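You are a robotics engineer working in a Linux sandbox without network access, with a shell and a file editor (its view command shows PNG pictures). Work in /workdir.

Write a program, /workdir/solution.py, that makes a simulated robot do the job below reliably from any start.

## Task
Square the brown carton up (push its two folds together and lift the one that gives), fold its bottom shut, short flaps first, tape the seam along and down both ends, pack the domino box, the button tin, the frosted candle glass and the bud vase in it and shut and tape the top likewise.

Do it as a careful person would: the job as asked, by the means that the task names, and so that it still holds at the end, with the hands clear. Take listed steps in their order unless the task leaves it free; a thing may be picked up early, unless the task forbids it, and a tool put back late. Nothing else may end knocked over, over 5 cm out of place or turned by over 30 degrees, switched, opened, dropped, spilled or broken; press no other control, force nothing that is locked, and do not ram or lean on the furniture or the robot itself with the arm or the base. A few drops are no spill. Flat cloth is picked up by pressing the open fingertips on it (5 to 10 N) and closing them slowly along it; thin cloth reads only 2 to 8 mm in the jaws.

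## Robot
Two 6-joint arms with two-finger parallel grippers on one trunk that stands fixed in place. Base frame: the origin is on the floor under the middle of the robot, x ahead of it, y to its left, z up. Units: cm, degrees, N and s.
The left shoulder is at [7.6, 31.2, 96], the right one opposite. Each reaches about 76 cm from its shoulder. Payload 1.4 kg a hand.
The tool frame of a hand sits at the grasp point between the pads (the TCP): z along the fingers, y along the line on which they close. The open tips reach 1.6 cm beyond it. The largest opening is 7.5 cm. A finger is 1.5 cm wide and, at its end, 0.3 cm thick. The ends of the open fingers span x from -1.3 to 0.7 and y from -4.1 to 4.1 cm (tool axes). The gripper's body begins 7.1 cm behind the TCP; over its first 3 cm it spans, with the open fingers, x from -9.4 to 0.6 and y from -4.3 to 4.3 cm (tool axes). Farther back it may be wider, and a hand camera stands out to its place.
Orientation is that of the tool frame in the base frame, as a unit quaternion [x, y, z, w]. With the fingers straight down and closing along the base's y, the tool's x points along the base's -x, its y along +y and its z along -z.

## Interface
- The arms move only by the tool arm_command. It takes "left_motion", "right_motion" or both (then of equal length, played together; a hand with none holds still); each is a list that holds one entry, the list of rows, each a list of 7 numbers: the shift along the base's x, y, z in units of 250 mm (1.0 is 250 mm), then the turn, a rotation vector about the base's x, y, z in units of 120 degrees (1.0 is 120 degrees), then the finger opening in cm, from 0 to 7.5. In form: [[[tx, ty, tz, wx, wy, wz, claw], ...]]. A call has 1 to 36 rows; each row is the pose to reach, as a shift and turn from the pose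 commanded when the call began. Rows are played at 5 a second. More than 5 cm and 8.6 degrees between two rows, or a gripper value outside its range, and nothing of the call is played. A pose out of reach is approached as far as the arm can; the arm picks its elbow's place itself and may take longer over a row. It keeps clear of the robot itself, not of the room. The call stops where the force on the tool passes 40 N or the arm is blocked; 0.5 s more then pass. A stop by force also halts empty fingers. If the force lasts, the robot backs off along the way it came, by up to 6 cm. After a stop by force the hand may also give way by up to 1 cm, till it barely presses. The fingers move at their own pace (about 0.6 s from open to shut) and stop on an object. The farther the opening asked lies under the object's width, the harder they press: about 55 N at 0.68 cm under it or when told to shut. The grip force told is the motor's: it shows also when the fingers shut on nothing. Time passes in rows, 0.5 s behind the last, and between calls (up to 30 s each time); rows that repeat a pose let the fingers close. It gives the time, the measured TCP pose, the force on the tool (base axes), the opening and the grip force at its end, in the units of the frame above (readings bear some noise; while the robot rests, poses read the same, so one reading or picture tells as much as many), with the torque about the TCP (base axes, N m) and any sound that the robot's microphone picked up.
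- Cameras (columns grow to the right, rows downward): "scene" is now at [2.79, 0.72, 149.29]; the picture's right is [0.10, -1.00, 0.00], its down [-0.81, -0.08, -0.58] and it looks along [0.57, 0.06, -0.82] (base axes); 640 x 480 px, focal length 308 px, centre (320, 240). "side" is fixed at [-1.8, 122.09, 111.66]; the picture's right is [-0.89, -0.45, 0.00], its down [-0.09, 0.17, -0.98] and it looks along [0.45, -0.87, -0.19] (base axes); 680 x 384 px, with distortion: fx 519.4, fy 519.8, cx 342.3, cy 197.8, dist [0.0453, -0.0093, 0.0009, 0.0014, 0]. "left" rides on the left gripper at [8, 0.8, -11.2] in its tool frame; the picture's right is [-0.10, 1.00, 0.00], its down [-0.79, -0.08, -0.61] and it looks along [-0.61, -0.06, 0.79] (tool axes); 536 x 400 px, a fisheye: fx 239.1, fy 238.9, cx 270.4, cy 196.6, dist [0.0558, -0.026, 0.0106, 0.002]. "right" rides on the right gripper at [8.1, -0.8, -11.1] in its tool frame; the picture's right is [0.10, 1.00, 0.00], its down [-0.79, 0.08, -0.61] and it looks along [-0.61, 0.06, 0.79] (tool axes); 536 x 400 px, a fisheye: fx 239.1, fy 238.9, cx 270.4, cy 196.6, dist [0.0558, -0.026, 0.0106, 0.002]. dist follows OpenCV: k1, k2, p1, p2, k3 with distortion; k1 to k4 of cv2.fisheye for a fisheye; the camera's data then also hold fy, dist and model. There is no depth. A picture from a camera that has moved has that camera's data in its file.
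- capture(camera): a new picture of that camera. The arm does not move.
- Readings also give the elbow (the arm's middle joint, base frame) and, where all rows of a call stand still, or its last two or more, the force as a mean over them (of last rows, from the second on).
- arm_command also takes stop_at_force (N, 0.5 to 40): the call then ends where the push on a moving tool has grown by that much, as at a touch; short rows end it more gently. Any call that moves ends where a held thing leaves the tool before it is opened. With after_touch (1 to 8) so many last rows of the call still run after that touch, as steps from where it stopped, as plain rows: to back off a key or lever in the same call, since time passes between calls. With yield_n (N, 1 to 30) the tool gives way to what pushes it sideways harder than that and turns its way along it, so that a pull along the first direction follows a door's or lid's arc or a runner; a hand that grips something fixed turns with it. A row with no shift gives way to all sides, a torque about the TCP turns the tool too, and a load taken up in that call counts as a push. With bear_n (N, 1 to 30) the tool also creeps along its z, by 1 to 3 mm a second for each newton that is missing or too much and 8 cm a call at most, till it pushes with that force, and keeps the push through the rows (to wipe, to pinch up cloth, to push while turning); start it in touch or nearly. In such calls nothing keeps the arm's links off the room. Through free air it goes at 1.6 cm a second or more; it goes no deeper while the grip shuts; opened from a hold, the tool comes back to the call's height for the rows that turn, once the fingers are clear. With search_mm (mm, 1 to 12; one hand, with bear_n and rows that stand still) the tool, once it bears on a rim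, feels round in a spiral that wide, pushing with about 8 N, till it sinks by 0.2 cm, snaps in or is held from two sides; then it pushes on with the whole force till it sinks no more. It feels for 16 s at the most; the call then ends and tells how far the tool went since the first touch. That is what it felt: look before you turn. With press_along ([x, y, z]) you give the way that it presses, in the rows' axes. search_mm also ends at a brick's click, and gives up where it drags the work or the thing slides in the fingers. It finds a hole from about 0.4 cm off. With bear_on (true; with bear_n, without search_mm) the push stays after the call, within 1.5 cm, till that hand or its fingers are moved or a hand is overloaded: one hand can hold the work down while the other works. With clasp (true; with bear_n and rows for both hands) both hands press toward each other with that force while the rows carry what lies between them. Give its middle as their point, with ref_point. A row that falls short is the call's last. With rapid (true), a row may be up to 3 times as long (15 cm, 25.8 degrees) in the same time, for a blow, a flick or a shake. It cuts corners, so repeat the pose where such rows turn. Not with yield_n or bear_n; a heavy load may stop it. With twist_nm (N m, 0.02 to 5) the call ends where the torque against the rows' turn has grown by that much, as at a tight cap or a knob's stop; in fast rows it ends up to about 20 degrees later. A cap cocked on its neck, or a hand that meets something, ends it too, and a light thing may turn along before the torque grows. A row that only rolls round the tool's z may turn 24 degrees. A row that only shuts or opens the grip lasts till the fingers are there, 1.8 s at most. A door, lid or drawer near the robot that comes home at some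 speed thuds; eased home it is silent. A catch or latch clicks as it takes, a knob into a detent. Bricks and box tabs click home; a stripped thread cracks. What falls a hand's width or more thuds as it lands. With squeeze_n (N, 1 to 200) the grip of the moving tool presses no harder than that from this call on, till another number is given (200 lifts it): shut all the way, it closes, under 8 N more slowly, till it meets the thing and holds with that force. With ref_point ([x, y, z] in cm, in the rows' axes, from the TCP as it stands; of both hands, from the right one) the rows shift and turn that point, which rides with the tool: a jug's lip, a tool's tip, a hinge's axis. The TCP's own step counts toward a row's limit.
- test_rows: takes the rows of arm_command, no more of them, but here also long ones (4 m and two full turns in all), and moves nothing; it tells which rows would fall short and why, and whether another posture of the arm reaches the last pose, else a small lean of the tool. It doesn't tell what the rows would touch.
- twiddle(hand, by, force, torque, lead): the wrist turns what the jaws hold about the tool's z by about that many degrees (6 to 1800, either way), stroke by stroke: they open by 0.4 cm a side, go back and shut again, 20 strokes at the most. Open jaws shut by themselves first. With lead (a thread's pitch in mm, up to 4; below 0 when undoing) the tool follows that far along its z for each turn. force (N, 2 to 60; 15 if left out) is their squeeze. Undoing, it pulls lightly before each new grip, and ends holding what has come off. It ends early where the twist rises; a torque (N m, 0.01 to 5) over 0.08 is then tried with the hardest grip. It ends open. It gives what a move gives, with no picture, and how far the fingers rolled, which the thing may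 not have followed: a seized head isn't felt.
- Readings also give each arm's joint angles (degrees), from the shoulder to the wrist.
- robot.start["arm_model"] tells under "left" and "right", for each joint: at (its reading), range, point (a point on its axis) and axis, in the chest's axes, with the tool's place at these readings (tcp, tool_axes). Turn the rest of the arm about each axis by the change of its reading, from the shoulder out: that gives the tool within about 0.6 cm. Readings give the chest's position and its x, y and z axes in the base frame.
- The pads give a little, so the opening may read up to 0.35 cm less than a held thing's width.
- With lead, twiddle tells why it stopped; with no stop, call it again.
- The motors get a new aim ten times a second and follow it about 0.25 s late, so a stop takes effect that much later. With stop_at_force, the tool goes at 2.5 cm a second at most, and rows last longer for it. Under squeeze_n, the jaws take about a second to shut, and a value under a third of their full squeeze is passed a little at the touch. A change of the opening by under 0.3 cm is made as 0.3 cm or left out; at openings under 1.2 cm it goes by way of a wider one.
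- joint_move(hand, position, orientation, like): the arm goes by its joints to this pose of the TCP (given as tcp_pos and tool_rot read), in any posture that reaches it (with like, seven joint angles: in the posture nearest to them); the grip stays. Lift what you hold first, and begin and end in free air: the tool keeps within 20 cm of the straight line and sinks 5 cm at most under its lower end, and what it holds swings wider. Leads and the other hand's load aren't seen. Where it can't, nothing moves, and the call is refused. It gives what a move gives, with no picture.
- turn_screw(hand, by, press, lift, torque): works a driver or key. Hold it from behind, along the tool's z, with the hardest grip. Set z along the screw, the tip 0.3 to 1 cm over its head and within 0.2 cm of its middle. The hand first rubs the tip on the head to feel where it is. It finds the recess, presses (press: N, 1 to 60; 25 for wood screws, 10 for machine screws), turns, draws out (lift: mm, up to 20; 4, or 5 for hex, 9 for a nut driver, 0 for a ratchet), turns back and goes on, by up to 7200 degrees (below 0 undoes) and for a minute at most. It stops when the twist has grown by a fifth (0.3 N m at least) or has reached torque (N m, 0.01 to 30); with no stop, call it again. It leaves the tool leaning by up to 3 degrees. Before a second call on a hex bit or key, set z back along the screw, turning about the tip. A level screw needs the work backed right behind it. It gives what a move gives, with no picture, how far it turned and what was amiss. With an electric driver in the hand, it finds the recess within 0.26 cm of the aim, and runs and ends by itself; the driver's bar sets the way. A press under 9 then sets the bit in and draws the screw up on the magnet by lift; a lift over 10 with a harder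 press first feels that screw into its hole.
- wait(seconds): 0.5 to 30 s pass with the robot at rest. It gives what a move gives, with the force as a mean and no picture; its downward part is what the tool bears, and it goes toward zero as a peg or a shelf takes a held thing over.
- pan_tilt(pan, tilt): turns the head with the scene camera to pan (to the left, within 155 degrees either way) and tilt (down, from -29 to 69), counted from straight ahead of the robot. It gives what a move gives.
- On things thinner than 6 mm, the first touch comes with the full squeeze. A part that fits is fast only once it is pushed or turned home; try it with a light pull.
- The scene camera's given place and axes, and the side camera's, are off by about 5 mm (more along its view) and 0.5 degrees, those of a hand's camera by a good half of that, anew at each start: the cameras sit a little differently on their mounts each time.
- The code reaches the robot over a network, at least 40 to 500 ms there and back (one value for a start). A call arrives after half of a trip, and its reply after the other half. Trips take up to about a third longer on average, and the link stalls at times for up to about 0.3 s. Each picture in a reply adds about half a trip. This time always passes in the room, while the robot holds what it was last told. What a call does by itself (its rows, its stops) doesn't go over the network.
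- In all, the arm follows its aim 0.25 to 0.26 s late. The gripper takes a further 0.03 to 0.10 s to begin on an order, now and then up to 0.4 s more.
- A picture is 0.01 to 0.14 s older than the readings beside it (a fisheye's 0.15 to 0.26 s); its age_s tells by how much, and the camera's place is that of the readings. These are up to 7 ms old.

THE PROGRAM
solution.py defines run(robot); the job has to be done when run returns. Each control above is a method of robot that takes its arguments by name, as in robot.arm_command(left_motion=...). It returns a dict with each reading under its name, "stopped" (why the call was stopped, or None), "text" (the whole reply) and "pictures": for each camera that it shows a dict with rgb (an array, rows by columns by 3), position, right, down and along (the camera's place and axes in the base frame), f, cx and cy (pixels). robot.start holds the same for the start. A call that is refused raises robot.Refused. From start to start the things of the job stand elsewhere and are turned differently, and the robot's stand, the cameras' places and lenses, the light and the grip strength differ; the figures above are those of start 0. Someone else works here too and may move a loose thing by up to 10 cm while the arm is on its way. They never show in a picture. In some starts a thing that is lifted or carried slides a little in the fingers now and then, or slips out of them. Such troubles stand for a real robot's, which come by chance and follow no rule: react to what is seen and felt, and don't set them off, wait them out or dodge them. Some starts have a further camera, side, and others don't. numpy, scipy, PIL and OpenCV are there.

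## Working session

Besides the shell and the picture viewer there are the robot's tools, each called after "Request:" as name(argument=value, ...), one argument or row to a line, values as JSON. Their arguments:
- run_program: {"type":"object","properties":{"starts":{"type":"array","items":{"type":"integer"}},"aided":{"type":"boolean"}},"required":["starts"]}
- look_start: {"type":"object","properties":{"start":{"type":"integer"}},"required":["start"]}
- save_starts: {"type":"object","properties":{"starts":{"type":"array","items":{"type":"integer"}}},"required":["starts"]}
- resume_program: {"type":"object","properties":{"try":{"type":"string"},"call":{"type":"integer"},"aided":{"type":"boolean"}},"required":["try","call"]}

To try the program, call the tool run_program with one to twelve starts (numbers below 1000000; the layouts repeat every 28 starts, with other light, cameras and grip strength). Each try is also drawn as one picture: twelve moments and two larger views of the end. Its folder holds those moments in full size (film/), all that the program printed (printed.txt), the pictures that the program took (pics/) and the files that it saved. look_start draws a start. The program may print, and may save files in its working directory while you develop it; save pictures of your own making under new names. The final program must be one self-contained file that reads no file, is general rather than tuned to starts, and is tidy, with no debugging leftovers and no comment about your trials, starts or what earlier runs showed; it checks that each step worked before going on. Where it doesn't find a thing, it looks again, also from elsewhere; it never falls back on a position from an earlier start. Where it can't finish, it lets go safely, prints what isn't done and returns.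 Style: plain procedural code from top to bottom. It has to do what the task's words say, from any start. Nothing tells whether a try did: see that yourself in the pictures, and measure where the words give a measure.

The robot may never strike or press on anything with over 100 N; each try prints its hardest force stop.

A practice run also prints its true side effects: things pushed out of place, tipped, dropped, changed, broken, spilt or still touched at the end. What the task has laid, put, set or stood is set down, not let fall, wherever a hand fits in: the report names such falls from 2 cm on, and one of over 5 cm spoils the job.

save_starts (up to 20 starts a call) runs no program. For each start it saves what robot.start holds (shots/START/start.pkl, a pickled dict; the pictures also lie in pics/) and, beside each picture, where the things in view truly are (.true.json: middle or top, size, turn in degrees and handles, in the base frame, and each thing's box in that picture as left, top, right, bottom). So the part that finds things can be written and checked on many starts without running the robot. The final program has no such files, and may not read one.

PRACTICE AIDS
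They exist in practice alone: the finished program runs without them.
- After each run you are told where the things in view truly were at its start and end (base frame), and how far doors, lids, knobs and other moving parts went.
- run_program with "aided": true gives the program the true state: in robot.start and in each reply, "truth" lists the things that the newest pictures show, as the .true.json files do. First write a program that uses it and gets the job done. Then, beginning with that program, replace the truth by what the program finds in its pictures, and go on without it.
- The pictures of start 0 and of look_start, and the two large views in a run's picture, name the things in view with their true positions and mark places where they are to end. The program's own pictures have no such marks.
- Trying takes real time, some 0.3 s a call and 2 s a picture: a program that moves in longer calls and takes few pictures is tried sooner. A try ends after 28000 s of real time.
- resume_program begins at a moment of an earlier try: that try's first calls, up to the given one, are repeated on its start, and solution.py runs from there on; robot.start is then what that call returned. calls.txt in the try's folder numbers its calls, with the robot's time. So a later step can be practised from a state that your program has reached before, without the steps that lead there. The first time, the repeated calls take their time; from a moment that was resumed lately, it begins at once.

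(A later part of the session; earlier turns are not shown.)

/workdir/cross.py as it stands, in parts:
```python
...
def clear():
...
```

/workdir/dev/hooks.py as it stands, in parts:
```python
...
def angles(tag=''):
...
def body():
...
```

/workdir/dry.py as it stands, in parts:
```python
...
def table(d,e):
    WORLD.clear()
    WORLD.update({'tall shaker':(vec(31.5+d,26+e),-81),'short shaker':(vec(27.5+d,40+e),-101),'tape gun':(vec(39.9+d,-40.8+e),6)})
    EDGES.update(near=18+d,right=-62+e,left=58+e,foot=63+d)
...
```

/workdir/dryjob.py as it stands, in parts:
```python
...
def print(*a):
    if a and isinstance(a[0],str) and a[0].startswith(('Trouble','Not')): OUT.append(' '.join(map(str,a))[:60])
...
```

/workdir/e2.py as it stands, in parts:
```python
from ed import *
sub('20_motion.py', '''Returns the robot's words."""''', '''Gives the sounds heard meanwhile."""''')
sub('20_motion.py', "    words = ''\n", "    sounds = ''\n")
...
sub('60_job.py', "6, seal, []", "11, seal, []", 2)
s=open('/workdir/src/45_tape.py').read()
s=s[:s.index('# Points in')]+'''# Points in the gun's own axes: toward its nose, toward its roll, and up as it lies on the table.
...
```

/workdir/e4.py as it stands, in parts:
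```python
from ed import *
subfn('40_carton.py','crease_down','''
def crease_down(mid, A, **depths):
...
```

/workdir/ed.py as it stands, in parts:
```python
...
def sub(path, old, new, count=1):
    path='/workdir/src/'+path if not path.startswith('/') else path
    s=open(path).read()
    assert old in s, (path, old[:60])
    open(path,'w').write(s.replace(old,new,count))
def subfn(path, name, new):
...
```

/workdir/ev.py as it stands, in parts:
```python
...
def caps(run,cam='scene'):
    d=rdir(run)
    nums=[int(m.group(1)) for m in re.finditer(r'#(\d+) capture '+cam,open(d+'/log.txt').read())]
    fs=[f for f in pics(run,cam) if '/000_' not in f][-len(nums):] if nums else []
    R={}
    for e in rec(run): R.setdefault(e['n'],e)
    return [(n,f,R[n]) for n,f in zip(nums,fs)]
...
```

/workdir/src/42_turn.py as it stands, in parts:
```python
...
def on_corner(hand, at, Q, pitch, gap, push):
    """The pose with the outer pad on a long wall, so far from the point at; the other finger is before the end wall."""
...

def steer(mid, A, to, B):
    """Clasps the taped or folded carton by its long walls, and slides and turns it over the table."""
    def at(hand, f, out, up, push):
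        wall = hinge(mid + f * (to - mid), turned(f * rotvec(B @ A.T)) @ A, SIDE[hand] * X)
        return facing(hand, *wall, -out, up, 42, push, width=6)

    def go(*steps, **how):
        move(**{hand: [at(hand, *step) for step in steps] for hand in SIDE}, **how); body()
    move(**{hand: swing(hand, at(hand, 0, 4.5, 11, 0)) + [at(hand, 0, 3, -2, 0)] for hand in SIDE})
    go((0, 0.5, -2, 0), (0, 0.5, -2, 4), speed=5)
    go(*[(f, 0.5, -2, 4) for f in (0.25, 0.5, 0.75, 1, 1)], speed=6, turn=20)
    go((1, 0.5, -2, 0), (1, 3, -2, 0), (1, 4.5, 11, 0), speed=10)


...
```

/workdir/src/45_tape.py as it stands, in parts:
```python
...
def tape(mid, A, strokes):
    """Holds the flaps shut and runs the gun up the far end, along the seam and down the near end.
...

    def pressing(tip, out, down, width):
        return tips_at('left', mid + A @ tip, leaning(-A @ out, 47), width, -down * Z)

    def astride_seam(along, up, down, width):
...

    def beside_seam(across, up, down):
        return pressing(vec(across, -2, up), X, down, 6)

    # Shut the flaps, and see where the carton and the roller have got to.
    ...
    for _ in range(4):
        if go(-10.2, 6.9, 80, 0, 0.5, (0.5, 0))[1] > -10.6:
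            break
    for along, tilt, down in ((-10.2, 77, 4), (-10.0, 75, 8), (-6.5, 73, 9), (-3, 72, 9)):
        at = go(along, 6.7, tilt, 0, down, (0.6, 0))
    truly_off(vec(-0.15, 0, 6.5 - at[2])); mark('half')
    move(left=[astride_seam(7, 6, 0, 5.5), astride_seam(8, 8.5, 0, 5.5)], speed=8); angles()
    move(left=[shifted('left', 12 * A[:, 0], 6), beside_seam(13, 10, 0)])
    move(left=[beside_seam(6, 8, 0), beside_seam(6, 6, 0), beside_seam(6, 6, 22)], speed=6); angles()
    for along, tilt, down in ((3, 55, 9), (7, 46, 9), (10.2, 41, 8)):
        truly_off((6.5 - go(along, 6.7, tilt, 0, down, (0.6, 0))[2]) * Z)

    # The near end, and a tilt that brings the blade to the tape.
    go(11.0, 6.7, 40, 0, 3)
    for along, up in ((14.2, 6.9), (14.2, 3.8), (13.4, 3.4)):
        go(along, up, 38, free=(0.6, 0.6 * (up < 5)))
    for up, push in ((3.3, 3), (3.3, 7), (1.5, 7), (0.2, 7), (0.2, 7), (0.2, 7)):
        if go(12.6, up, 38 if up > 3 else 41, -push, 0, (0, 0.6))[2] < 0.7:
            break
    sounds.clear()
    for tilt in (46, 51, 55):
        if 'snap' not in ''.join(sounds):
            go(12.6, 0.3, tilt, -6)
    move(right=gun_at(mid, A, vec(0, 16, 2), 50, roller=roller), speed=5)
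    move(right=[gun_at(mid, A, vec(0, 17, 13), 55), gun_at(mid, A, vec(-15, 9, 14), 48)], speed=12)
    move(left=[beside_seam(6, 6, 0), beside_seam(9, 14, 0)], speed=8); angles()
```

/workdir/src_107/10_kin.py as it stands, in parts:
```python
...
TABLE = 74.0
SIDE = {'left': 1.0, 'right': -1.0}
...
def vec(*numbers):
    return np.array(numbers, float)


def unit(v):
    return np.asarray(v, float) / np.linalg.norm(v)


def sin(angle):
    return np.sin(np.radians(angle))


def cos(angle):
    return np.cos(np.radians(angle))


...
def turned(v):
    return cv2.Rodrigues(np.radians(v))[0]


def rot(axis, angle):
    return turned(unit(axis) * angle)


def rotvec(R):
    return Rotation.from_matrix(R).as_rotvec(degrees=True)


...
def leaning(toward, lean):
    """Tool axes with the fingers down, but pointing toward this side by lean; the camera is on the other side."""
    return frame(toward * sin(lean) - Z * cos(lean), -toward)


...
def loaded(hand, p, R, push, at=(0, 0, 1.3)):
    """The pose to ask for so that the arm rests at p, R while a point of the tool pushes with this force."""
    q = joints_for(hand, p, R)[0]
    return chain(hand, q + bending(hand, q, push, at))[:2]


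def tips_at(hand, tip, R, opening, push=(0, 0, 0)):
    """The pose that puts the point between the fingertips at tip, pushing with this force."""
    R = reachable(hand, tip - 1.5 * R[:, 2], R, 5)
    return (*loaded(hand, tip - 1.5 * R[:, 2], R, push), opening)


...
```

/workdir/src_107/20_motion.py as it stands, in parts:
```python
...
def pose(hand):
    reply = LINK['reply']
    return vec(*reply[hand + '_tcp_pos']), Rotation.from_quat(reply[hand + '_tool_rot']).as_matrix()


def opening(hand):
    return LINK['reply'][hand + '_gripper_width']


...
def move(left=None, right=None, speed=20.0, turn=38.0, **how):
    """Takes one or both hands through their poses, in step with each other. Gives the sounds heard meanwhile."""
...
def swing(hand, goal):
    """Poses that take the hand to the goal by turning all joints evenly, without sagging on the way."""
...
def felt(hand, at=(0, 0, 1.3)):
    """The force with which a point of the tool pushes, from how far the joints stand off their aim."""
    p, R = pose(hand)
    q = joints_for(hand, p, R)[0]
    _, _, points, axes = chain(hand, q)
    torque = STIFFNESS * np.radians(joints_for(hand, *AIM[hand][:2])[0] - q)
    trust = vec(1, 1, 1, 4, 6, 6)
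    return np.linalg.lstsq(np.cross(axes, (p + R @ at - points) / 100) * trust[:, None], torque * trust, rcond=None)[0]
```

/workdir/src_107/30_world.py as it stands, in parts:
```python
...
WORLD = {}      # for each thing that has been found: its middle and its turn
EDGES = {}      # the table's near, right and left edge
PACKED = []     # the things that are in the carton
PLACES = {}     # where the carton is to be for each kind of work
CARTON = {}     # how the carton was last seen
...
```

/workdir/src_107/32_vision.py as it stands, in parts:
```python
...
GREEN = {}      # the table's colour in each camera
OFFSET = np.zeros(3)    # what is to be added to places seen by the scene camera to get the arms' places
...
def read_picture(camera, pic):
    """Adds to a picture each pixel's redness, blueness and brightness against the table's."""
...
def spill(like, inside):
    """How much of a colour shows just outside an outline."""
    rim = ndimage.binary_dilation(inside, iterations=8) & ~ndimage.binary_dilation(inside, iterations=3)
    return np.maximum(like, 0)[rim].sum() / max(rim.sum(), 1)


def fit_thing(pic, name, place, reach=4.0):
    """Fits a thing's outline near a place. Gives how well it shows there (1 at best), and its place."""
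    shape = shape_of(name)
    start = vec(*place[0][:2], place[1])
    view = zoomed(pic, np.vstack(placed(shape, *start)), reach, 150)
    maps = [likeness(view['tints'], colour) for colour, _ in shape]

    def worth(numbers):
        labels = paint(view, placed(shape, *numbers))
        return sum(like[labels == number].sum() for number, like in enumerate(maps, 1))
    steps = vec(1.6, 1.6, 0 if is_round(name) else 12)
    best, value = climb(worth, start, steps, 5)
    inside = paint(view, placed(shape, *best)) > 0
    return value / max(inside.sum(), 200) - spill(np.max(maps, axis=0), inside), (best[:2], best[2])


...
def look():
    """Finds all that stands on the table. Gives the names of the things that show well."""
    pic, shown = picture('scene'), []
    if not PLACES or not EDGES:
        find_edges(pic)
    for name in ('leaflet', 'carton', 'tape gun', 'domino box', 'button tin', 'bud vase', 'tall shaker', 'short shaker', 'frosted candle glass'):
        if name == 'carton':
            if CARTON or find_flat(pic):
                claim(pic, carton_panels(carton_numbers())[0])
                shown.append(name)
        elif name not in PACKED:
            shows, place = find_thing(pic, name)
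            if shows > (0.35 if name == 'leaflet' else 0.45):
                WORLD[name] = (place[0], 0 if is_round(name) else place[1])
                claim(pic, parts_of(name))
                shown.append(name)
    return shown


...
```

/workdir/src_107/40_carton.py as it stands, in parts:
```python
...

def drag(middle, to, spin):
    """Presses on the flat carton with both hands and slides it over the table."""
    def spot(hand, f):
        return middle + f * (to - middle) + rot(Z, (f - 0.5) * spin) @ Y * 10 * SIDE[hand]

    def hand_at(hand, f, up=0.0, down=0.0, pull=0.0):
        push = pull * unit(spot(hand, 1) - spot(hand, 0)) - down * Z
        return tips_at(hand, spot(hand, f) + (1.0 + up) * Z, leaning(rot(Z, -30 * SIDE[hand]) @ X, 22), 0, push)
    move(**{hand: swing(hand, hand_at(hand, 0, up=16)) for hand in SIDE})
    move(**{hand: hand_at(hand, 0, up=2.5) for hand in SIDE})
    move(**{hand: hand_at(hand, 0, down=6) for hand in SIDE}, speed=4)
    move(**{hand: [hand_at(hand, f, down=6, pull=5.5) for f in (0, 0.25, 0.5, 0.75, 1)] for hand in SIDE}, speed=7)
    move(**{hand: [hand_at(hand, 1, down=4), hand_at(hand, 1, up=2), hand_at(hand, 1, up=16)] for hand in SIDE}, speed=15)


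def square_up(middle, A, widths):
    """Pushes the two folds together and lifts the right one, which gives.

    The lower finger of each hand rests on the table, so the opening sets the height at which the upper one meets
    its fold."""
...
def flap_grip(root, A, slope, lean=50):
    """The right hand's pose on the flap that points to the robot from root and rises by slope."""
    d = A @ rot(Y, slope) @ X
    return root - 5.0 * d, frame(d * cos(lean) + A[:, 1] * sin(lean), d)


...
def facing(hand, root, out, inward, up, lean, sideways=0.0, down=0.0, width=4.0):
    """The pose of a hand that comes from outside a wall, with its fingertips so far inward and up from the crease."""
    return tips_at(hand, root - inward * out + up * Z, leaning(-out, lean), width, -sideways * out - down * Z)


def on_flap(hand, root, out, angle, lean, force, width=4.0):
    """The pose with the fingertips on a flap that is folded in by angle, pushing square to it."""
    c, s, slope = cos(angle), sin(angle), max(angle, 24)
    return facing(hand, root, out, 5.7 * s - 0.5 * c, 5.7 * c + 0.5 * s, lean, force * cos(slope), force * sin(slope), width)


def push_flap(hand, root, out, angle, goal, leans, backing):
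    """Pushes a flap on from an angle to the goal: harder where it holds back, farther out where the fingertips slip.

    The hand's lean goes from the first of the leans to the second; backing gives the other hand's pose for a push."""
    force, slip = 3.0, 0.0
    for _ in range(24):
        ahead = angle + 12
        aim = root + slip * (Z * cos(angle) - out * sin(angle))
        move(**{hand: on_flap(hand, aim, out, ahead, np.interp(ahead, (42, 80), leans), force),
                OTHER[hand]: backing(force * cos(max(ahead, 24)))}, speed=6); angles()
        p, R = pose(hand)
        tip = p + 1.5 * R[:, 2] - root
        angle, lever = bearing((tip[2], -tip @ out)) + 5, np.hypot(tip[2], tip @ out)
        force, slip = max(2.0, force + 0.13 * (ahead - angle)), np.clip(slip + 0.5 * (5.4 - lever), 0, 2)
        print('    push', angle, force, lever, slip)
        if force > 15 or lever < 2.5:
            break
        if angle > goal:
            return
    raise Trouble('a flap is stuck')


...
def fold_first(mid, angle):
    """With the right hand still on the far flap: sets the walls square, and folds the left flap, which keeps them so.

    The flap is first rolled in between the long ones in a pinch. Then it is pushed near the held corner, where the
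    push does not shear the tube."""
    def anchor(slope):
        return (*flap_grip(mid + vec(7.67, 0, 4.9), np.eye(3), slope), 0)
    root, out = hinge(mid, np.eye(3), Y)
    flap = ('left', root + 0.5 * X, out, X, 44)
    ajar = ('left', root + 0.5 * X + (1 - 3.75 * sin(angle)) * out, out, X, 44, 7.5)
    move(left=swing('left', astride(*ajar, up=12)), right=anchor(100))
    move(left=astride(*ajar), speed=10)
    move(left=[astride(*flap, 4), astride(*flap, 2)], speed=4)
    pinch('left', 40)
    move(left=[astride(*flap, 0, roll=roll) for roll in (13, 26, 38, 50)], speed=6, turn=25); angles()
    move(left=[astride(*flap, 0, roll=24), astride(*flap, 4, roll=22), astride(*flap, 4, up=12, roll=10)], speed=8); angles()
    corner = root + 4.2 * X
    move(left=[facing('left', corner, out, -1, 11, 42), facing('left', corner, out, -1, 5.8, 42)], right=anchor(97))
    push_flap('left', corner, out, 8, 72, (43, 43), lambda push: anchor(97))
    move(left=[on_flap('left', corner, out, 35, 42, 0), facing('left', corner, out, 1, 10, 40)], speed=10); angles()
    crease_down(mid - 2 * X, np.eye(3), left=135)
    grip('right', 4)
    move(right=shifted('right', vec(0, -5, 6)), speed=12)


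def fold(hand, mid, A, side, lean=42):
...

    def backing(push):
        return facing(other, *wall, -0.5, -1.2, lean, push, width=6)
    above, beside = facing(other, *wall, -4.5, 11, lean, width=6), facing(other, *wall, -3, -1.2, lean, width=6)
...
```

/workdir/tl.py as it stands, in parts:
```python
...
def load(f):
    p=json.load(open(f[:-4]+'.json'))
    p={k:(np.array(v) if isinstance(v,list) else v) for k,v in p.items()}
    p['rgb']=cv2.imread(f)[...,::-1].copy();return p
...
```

```bash
cd /workdir && cat > e1.py <<'EOF'
from ed import *
sub('32_vision.py',"    return value / max(inside.sum(), 200) - spill(","    area = max(view['tints'][inside, 3].sum(), 0.6 * inside.sum(), 200)\n    return value / area - spill(")
sub('32_vision.py',"""('leaflet', 'carton', 'tape gun', 'domino box', 'button tin', 'bud vase', 'tall shaker', 'short shaker', 'frosted candle glass'):""",
 """('leaflet', 'carton', 'tape gun', 'tall shaker', 'short shaker', 'bud vase', 'button tin', 'domino box', 'frosted candle glass'):""")
subfn('40_carton.py','drag','''def drag(middle, to, spin):
    """Presses on the flat carton with both hands and slides it over the table. A hand that trails pulls harder."""
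    def spot(hand, f):
        return middle + f * (to - middle) + rot(Z, (f - 0.5) * spin) @ Y * 10 * SIDE[hand] + Z

    def hand_at(hand, f, up=0.0, push=0 * Z):
        outward = spot(hand, f) - vec(6, 30 * SIDE[hand], TABLE + 1)
        return tips_at(hand, spot(hand, f) + up * Z, leaning(unit(outward), 8), 0, push)
    move(**{hand: swing(hand, hand_at(hand, 0, 16)) for hand in SIDE})
    move(**{hand: hand_at(hand, 0, 2.5) for hand in SIDE})
    move(**{hand: hand_at(hand, 0, 0, -6 * Z) for hand in SIDE}, speed=4)
    landed = {hand: fingertips(hand) - spot(hand, 0) for hand in SIDE}
    pull = {hand: capped(spot(hand, 1) - spot(hand, 0), 3) for hand in SIDE}
    for f in (0.25, 0.5, 0.75, 1, 1, 1):
        move(**{hand: hand_at(hand, f, 0, pull[hand] - 6.5 * Z) for hand in SIDE}, speed=7)
        for hand in SIDE:
            pull[hand] = capped(pull[hand] + vec(0.9, 0.9, 0) * (spot(hand, f) + landed[hand] - fingertips(hand)), 6)
    move(**{hand: [hand_at(hand, 1, 0, -4 * Z), hand_at(hand, 1, 2), hand_at(hand, 1, 16)] for hand in SIDE}, speed=15)
''')
sub('10_kin.py','''def sin(angle):''','''def capped(v, length):
    return v * min(1.0, length / max(np.linalg.norm(v), 1e-6))


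def sin(angle):''')
sub('20_motion.py','''def opening(hand):''','''def fingertips(hand):
    p, R = pose(hand)
    return p + 1.5 * R[:, 2]


def opening(hand):''')
sub('40_carton.py','''        p, R = pose(hand)
        tip = p + 1.5 * R[:, 2] - root
''','''        tip = fingertips(hand) - root
''')
sub('40_carton.py',"backing(force * cos(max(ahead, 24)))}","backing(force, max(ahead, 24))}")
sub('40_carton.py',"backing gives the other hand's pose for a push.","backing gives the other hand's pose for a force and its slope.")
sub('40_carton.py','''    def backing(push):
        return facing(other, *wall, -0.5, -1.2, lean, push, width=6)''','''    def backing(force, slope=0.0):
        return facing(other, *wall, -0.5, -1.2, lean, force * cos(slope), width=6)''')
sub('40_carton.py','''    push does not shear the tube."""
    def anchor(slope):
        return (*flap_grip(mid + vec(7.67, 0, 4.9), np.eye(3), slope), 0)
''','''    push does not shear the tube. If it jams, the right hand rocks the tube to and fro through its square shape."""
    sway = itertools.cycle((1, -1))

    def anchor(slope, push=0.0):
        return (*loaded('right', *flap_grip(mid + vec(7.67, 0, 4.9), np.eye(3), slope), push * Y), 0)
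''')
sub('40_carton.py',"lambda push: anchor(97))","lambda force, _: anchor(97, 0.5 * force * next(sway) if force > 4.5 else 0))")
sub('40_carton.py',"""    move(left=[on_flap('left', corner, out, 35, 42, 0), facing('left', corner, out, 1, 10, 40)], speed=10); angles()""",
"""    move(left=[on_flap('left', corner, out, 35, 42, 0), facing('left', corner, out, 1, 10, 40)], right=anchor(97), speed=10); angles()""")
subfn('42_turn.py','steer','''def steer(mid, A, to, B):
    """Takes the long walls of the folded carton between the hands' outer pads, and slides and turns it over the table."""
    def at(hand, f, up, gap, push):
        Q = turned(f * rotvec(B @ A.T)) @ A @ rot(Z, -90)
        return on_corner(hand, mid + f * (to - mid) + up * Z, Q, 70, gap, push)

    def go(*steps, **how):
        move(**{hand: [at(hand, *step) for step in steps] for hand in SIDE}, **how); body()
    move(**{hand: swing(hand, at(hand, 0, 15, 11, 0)) + [at(hand, 0, 7, 10.5, 0)] for hand in SIDE})
    go((0, 3.2, 10, 0), (0, 3.2, 7.9, 0), (0, 3.2, 7.9, 4), speed=5)
    go(*[(f, 3.2, 7.9, 4) for f in (0.25, 0.5, 0.75, 1, 1)], speed=6, turn=20)
    go((1, 3.2, 7.9, 0), (1, 3.6, 10, 0), (1, 15, 11, 0), speed=10)
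''')
sub('45_tape.py','''    def pressing(tip, out, down, width):
        return tips_at('left', mid + A @ tip, leaning(-A @ out, 47), width, -down * Z)
''','''    def pressing(tip, out, down, width, ahead=0.0):
        return tips_at('left', mid + A @ tip, leaning(-A @ out, 47), width, ahead * A[:, 1] - down * Z)
''')
sub('45_tape.py','''    def beside_seam(across, up, down):
        return pressing(vec(across, -2, up), X, down, 6)
''','''    def beside_seam(across, up, down, ahead=0.0):
        return pressing(vec(across, -2, up), X, down, 6, ahead)
''')
sub('45_tape.py',"beside_seam(6, 6, 0), beside_seam(6, 6, 22)]","beside_seam(5.7, 6, 0), beside_seam(5.7, 6, 17)]")
sub('45_tape.py','''    # The near end, and a tilt that brings the blade to the tape.
''','''    # The near end, with the left hand back by the seam, and a tilt that brings the blade to the tape.
    move(left=[beside_seam(5.7, 6, 0), beside_seam(5.7, 8, 0), beside_seam(2, 8, 0), beside_seam(2, 6, 0), beside_seam(2, 6, 22),
               beside_seam(2, 6, 22, 2.5)], speed=8); angles()
''')
sub('45_tape.py',"move(left=[beside_seam(6, 6, 0), beside_seam(9, 14, 0)], speed=8)","move(left=[beside_seam(2, 6, 22), beside_seam(2, 6, 0), beside_seam(7, 14, 0)], speed=8)")
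EOF
python e1.py && (./py dryjob.py 2 3 1 & ./py dryjob.py 7 5 0 10; wait) 2>&1 | cut -c1-420; cat > seeall.py <<'EOF'
from ev import *
import ns,os
# scores of look() on the first pictures of runs, and on the start pictures
_ft=ns.find_thing; S={}
def ft(pic,name):
    r=_ft(pic,name); S[name]=r; return r
ns.find_thing=ft; ns.print=lambda *a:None
def one(raw,T,tag):
    for d in (WORLD,EDGES,CARTON,PLACES,GREEN): d.clear()
    PACKED.clear(); OFFSET[:]=0; S.clear()
    ns.picture=lambda c: read_picture('scene',raw)
    ns.look(); o=[]
    for n,(s,pl) in S.items():
        t=T.get(n) or T.get('red '+n)
        if t and n!='leaflet':
            e=np.linalg.norm(pl[0][:2]-vec(*t['centre'][:2])) if pl else 99
            if s<0.6 or e>1.6: o.append('%s %.2f e%.1f'%(n[:8],s,e))
    print(tag,*o,sep=' | ')
for run in sys.argv[1:]:
    n,f,e=caps(run)[0]; one(load(f),e['truth'],run)
EOF
sed -i '1i import sys' seeall.py; ./py seeall.py 108_start7 108_start8 108_start10 108_start14 107_start31 107_start5 105_start40 105_start44 102_start30
```

```text
2 (15, 0) ok 4s drag se:domi se:butt se:fros | tall shak/square_up@865 1.3, arms/fold_first@1000 1.2, carton/lower@793 1.0, carton/let_go@787 1.0, carton/set_down@800 1.0
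3 (0, 0) ok 5s se:domi se:bud  se:fros drag | arms/fold_first@1000 1.3, carton/lower@793 1.0, carton/let_go@787 1.0, carton/set_down@800 1.0
7 (15, -10) ok 16s se:domi se:fros drag draw:butt se:bud  se:butt | arms/fold_first@1000 0.8, carton/take@769 -0.6, carton/lower@793 0.7, carton/let_go@787 0.7, carton/set_down@800 0.7, carton/shift@748 -0.1
1 (0, 0) ok 7s se:domi se:bud  se:fros drag se:butt | arms/fold_first@1000 1.3, carton/lower@793 1.0, carton/let_go@787 1.0, carton/set_down@800 1.0
5 (10, 0) ok 4s se:domi se:bud  drag | arms/fold_first@1000 1.3, carton/take@769 0.8, carton/lower@793 1.0, carton/let_go@787 1.0, carton/set_down@800 1.0, carton/pack@748 1.1
0 (15, -5) ok 4s se:bud  se:fros drag se:butt | arms/fold_first@1000 1.2, carton/lower@793 1.0, carton/let_go@787 1.0, carton/set_down@800 1.0
10 (15, -5) ok 14s se:fros drag se:domi se:bud  draw:butt se:butt | arms/fold_first@1000 1.2, carton/lower@793 1.0, carton/let_go@787 1.0, carton/set_down@800 1.0
108_start7 | domino b 0.41 e0.7
108_start8 | bud vase 0.59 e0.2
108_start10
108_start14 | button t 0.57 e0.2
107_start31
107_start5
105_start40
105_start44
102_start30 | tall sha 0.91 e1.8 | short sh 0.93 e1.8 | bud vase 0.72 e1.9 | button t 0.67 e2.1 | domino b 0.65 e2.2 | frosted  0.92 e1.8
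```

```bash
cd /workdir && ls && wc -l src/*
```

```text
build.py
cross.py
dev
dry.py
dryjob.py
e1.py
e2.py
e3.py
e4.py
ed.py
ev.py
fitset.py
flap.py
last.sh
lay.py
leaf.pkl
lg
mk.sh
mont.py
ns.py
packed.py
pics
py
q.py
roll.py
runs
seeall.py
shots
solution.py
src
src_100
src_102
src_105
src_107
stages.py
start0
t.py
t1.py
t1b.py
t1c.py
t2.py
t3.py
tl.py
v
vw.py
zv.py
  179 src/10_kin.py
  139 src/20_motion.py
   41 src/30_world.py
  353 src/32_vision.py
  105 src/35_hands.py
  250 src/40_carton.py
   61 src/42_turn.py
  153 src/45_tape.py
  181 src/50_things.py
  252 src/60_job.py
 1714 total
```

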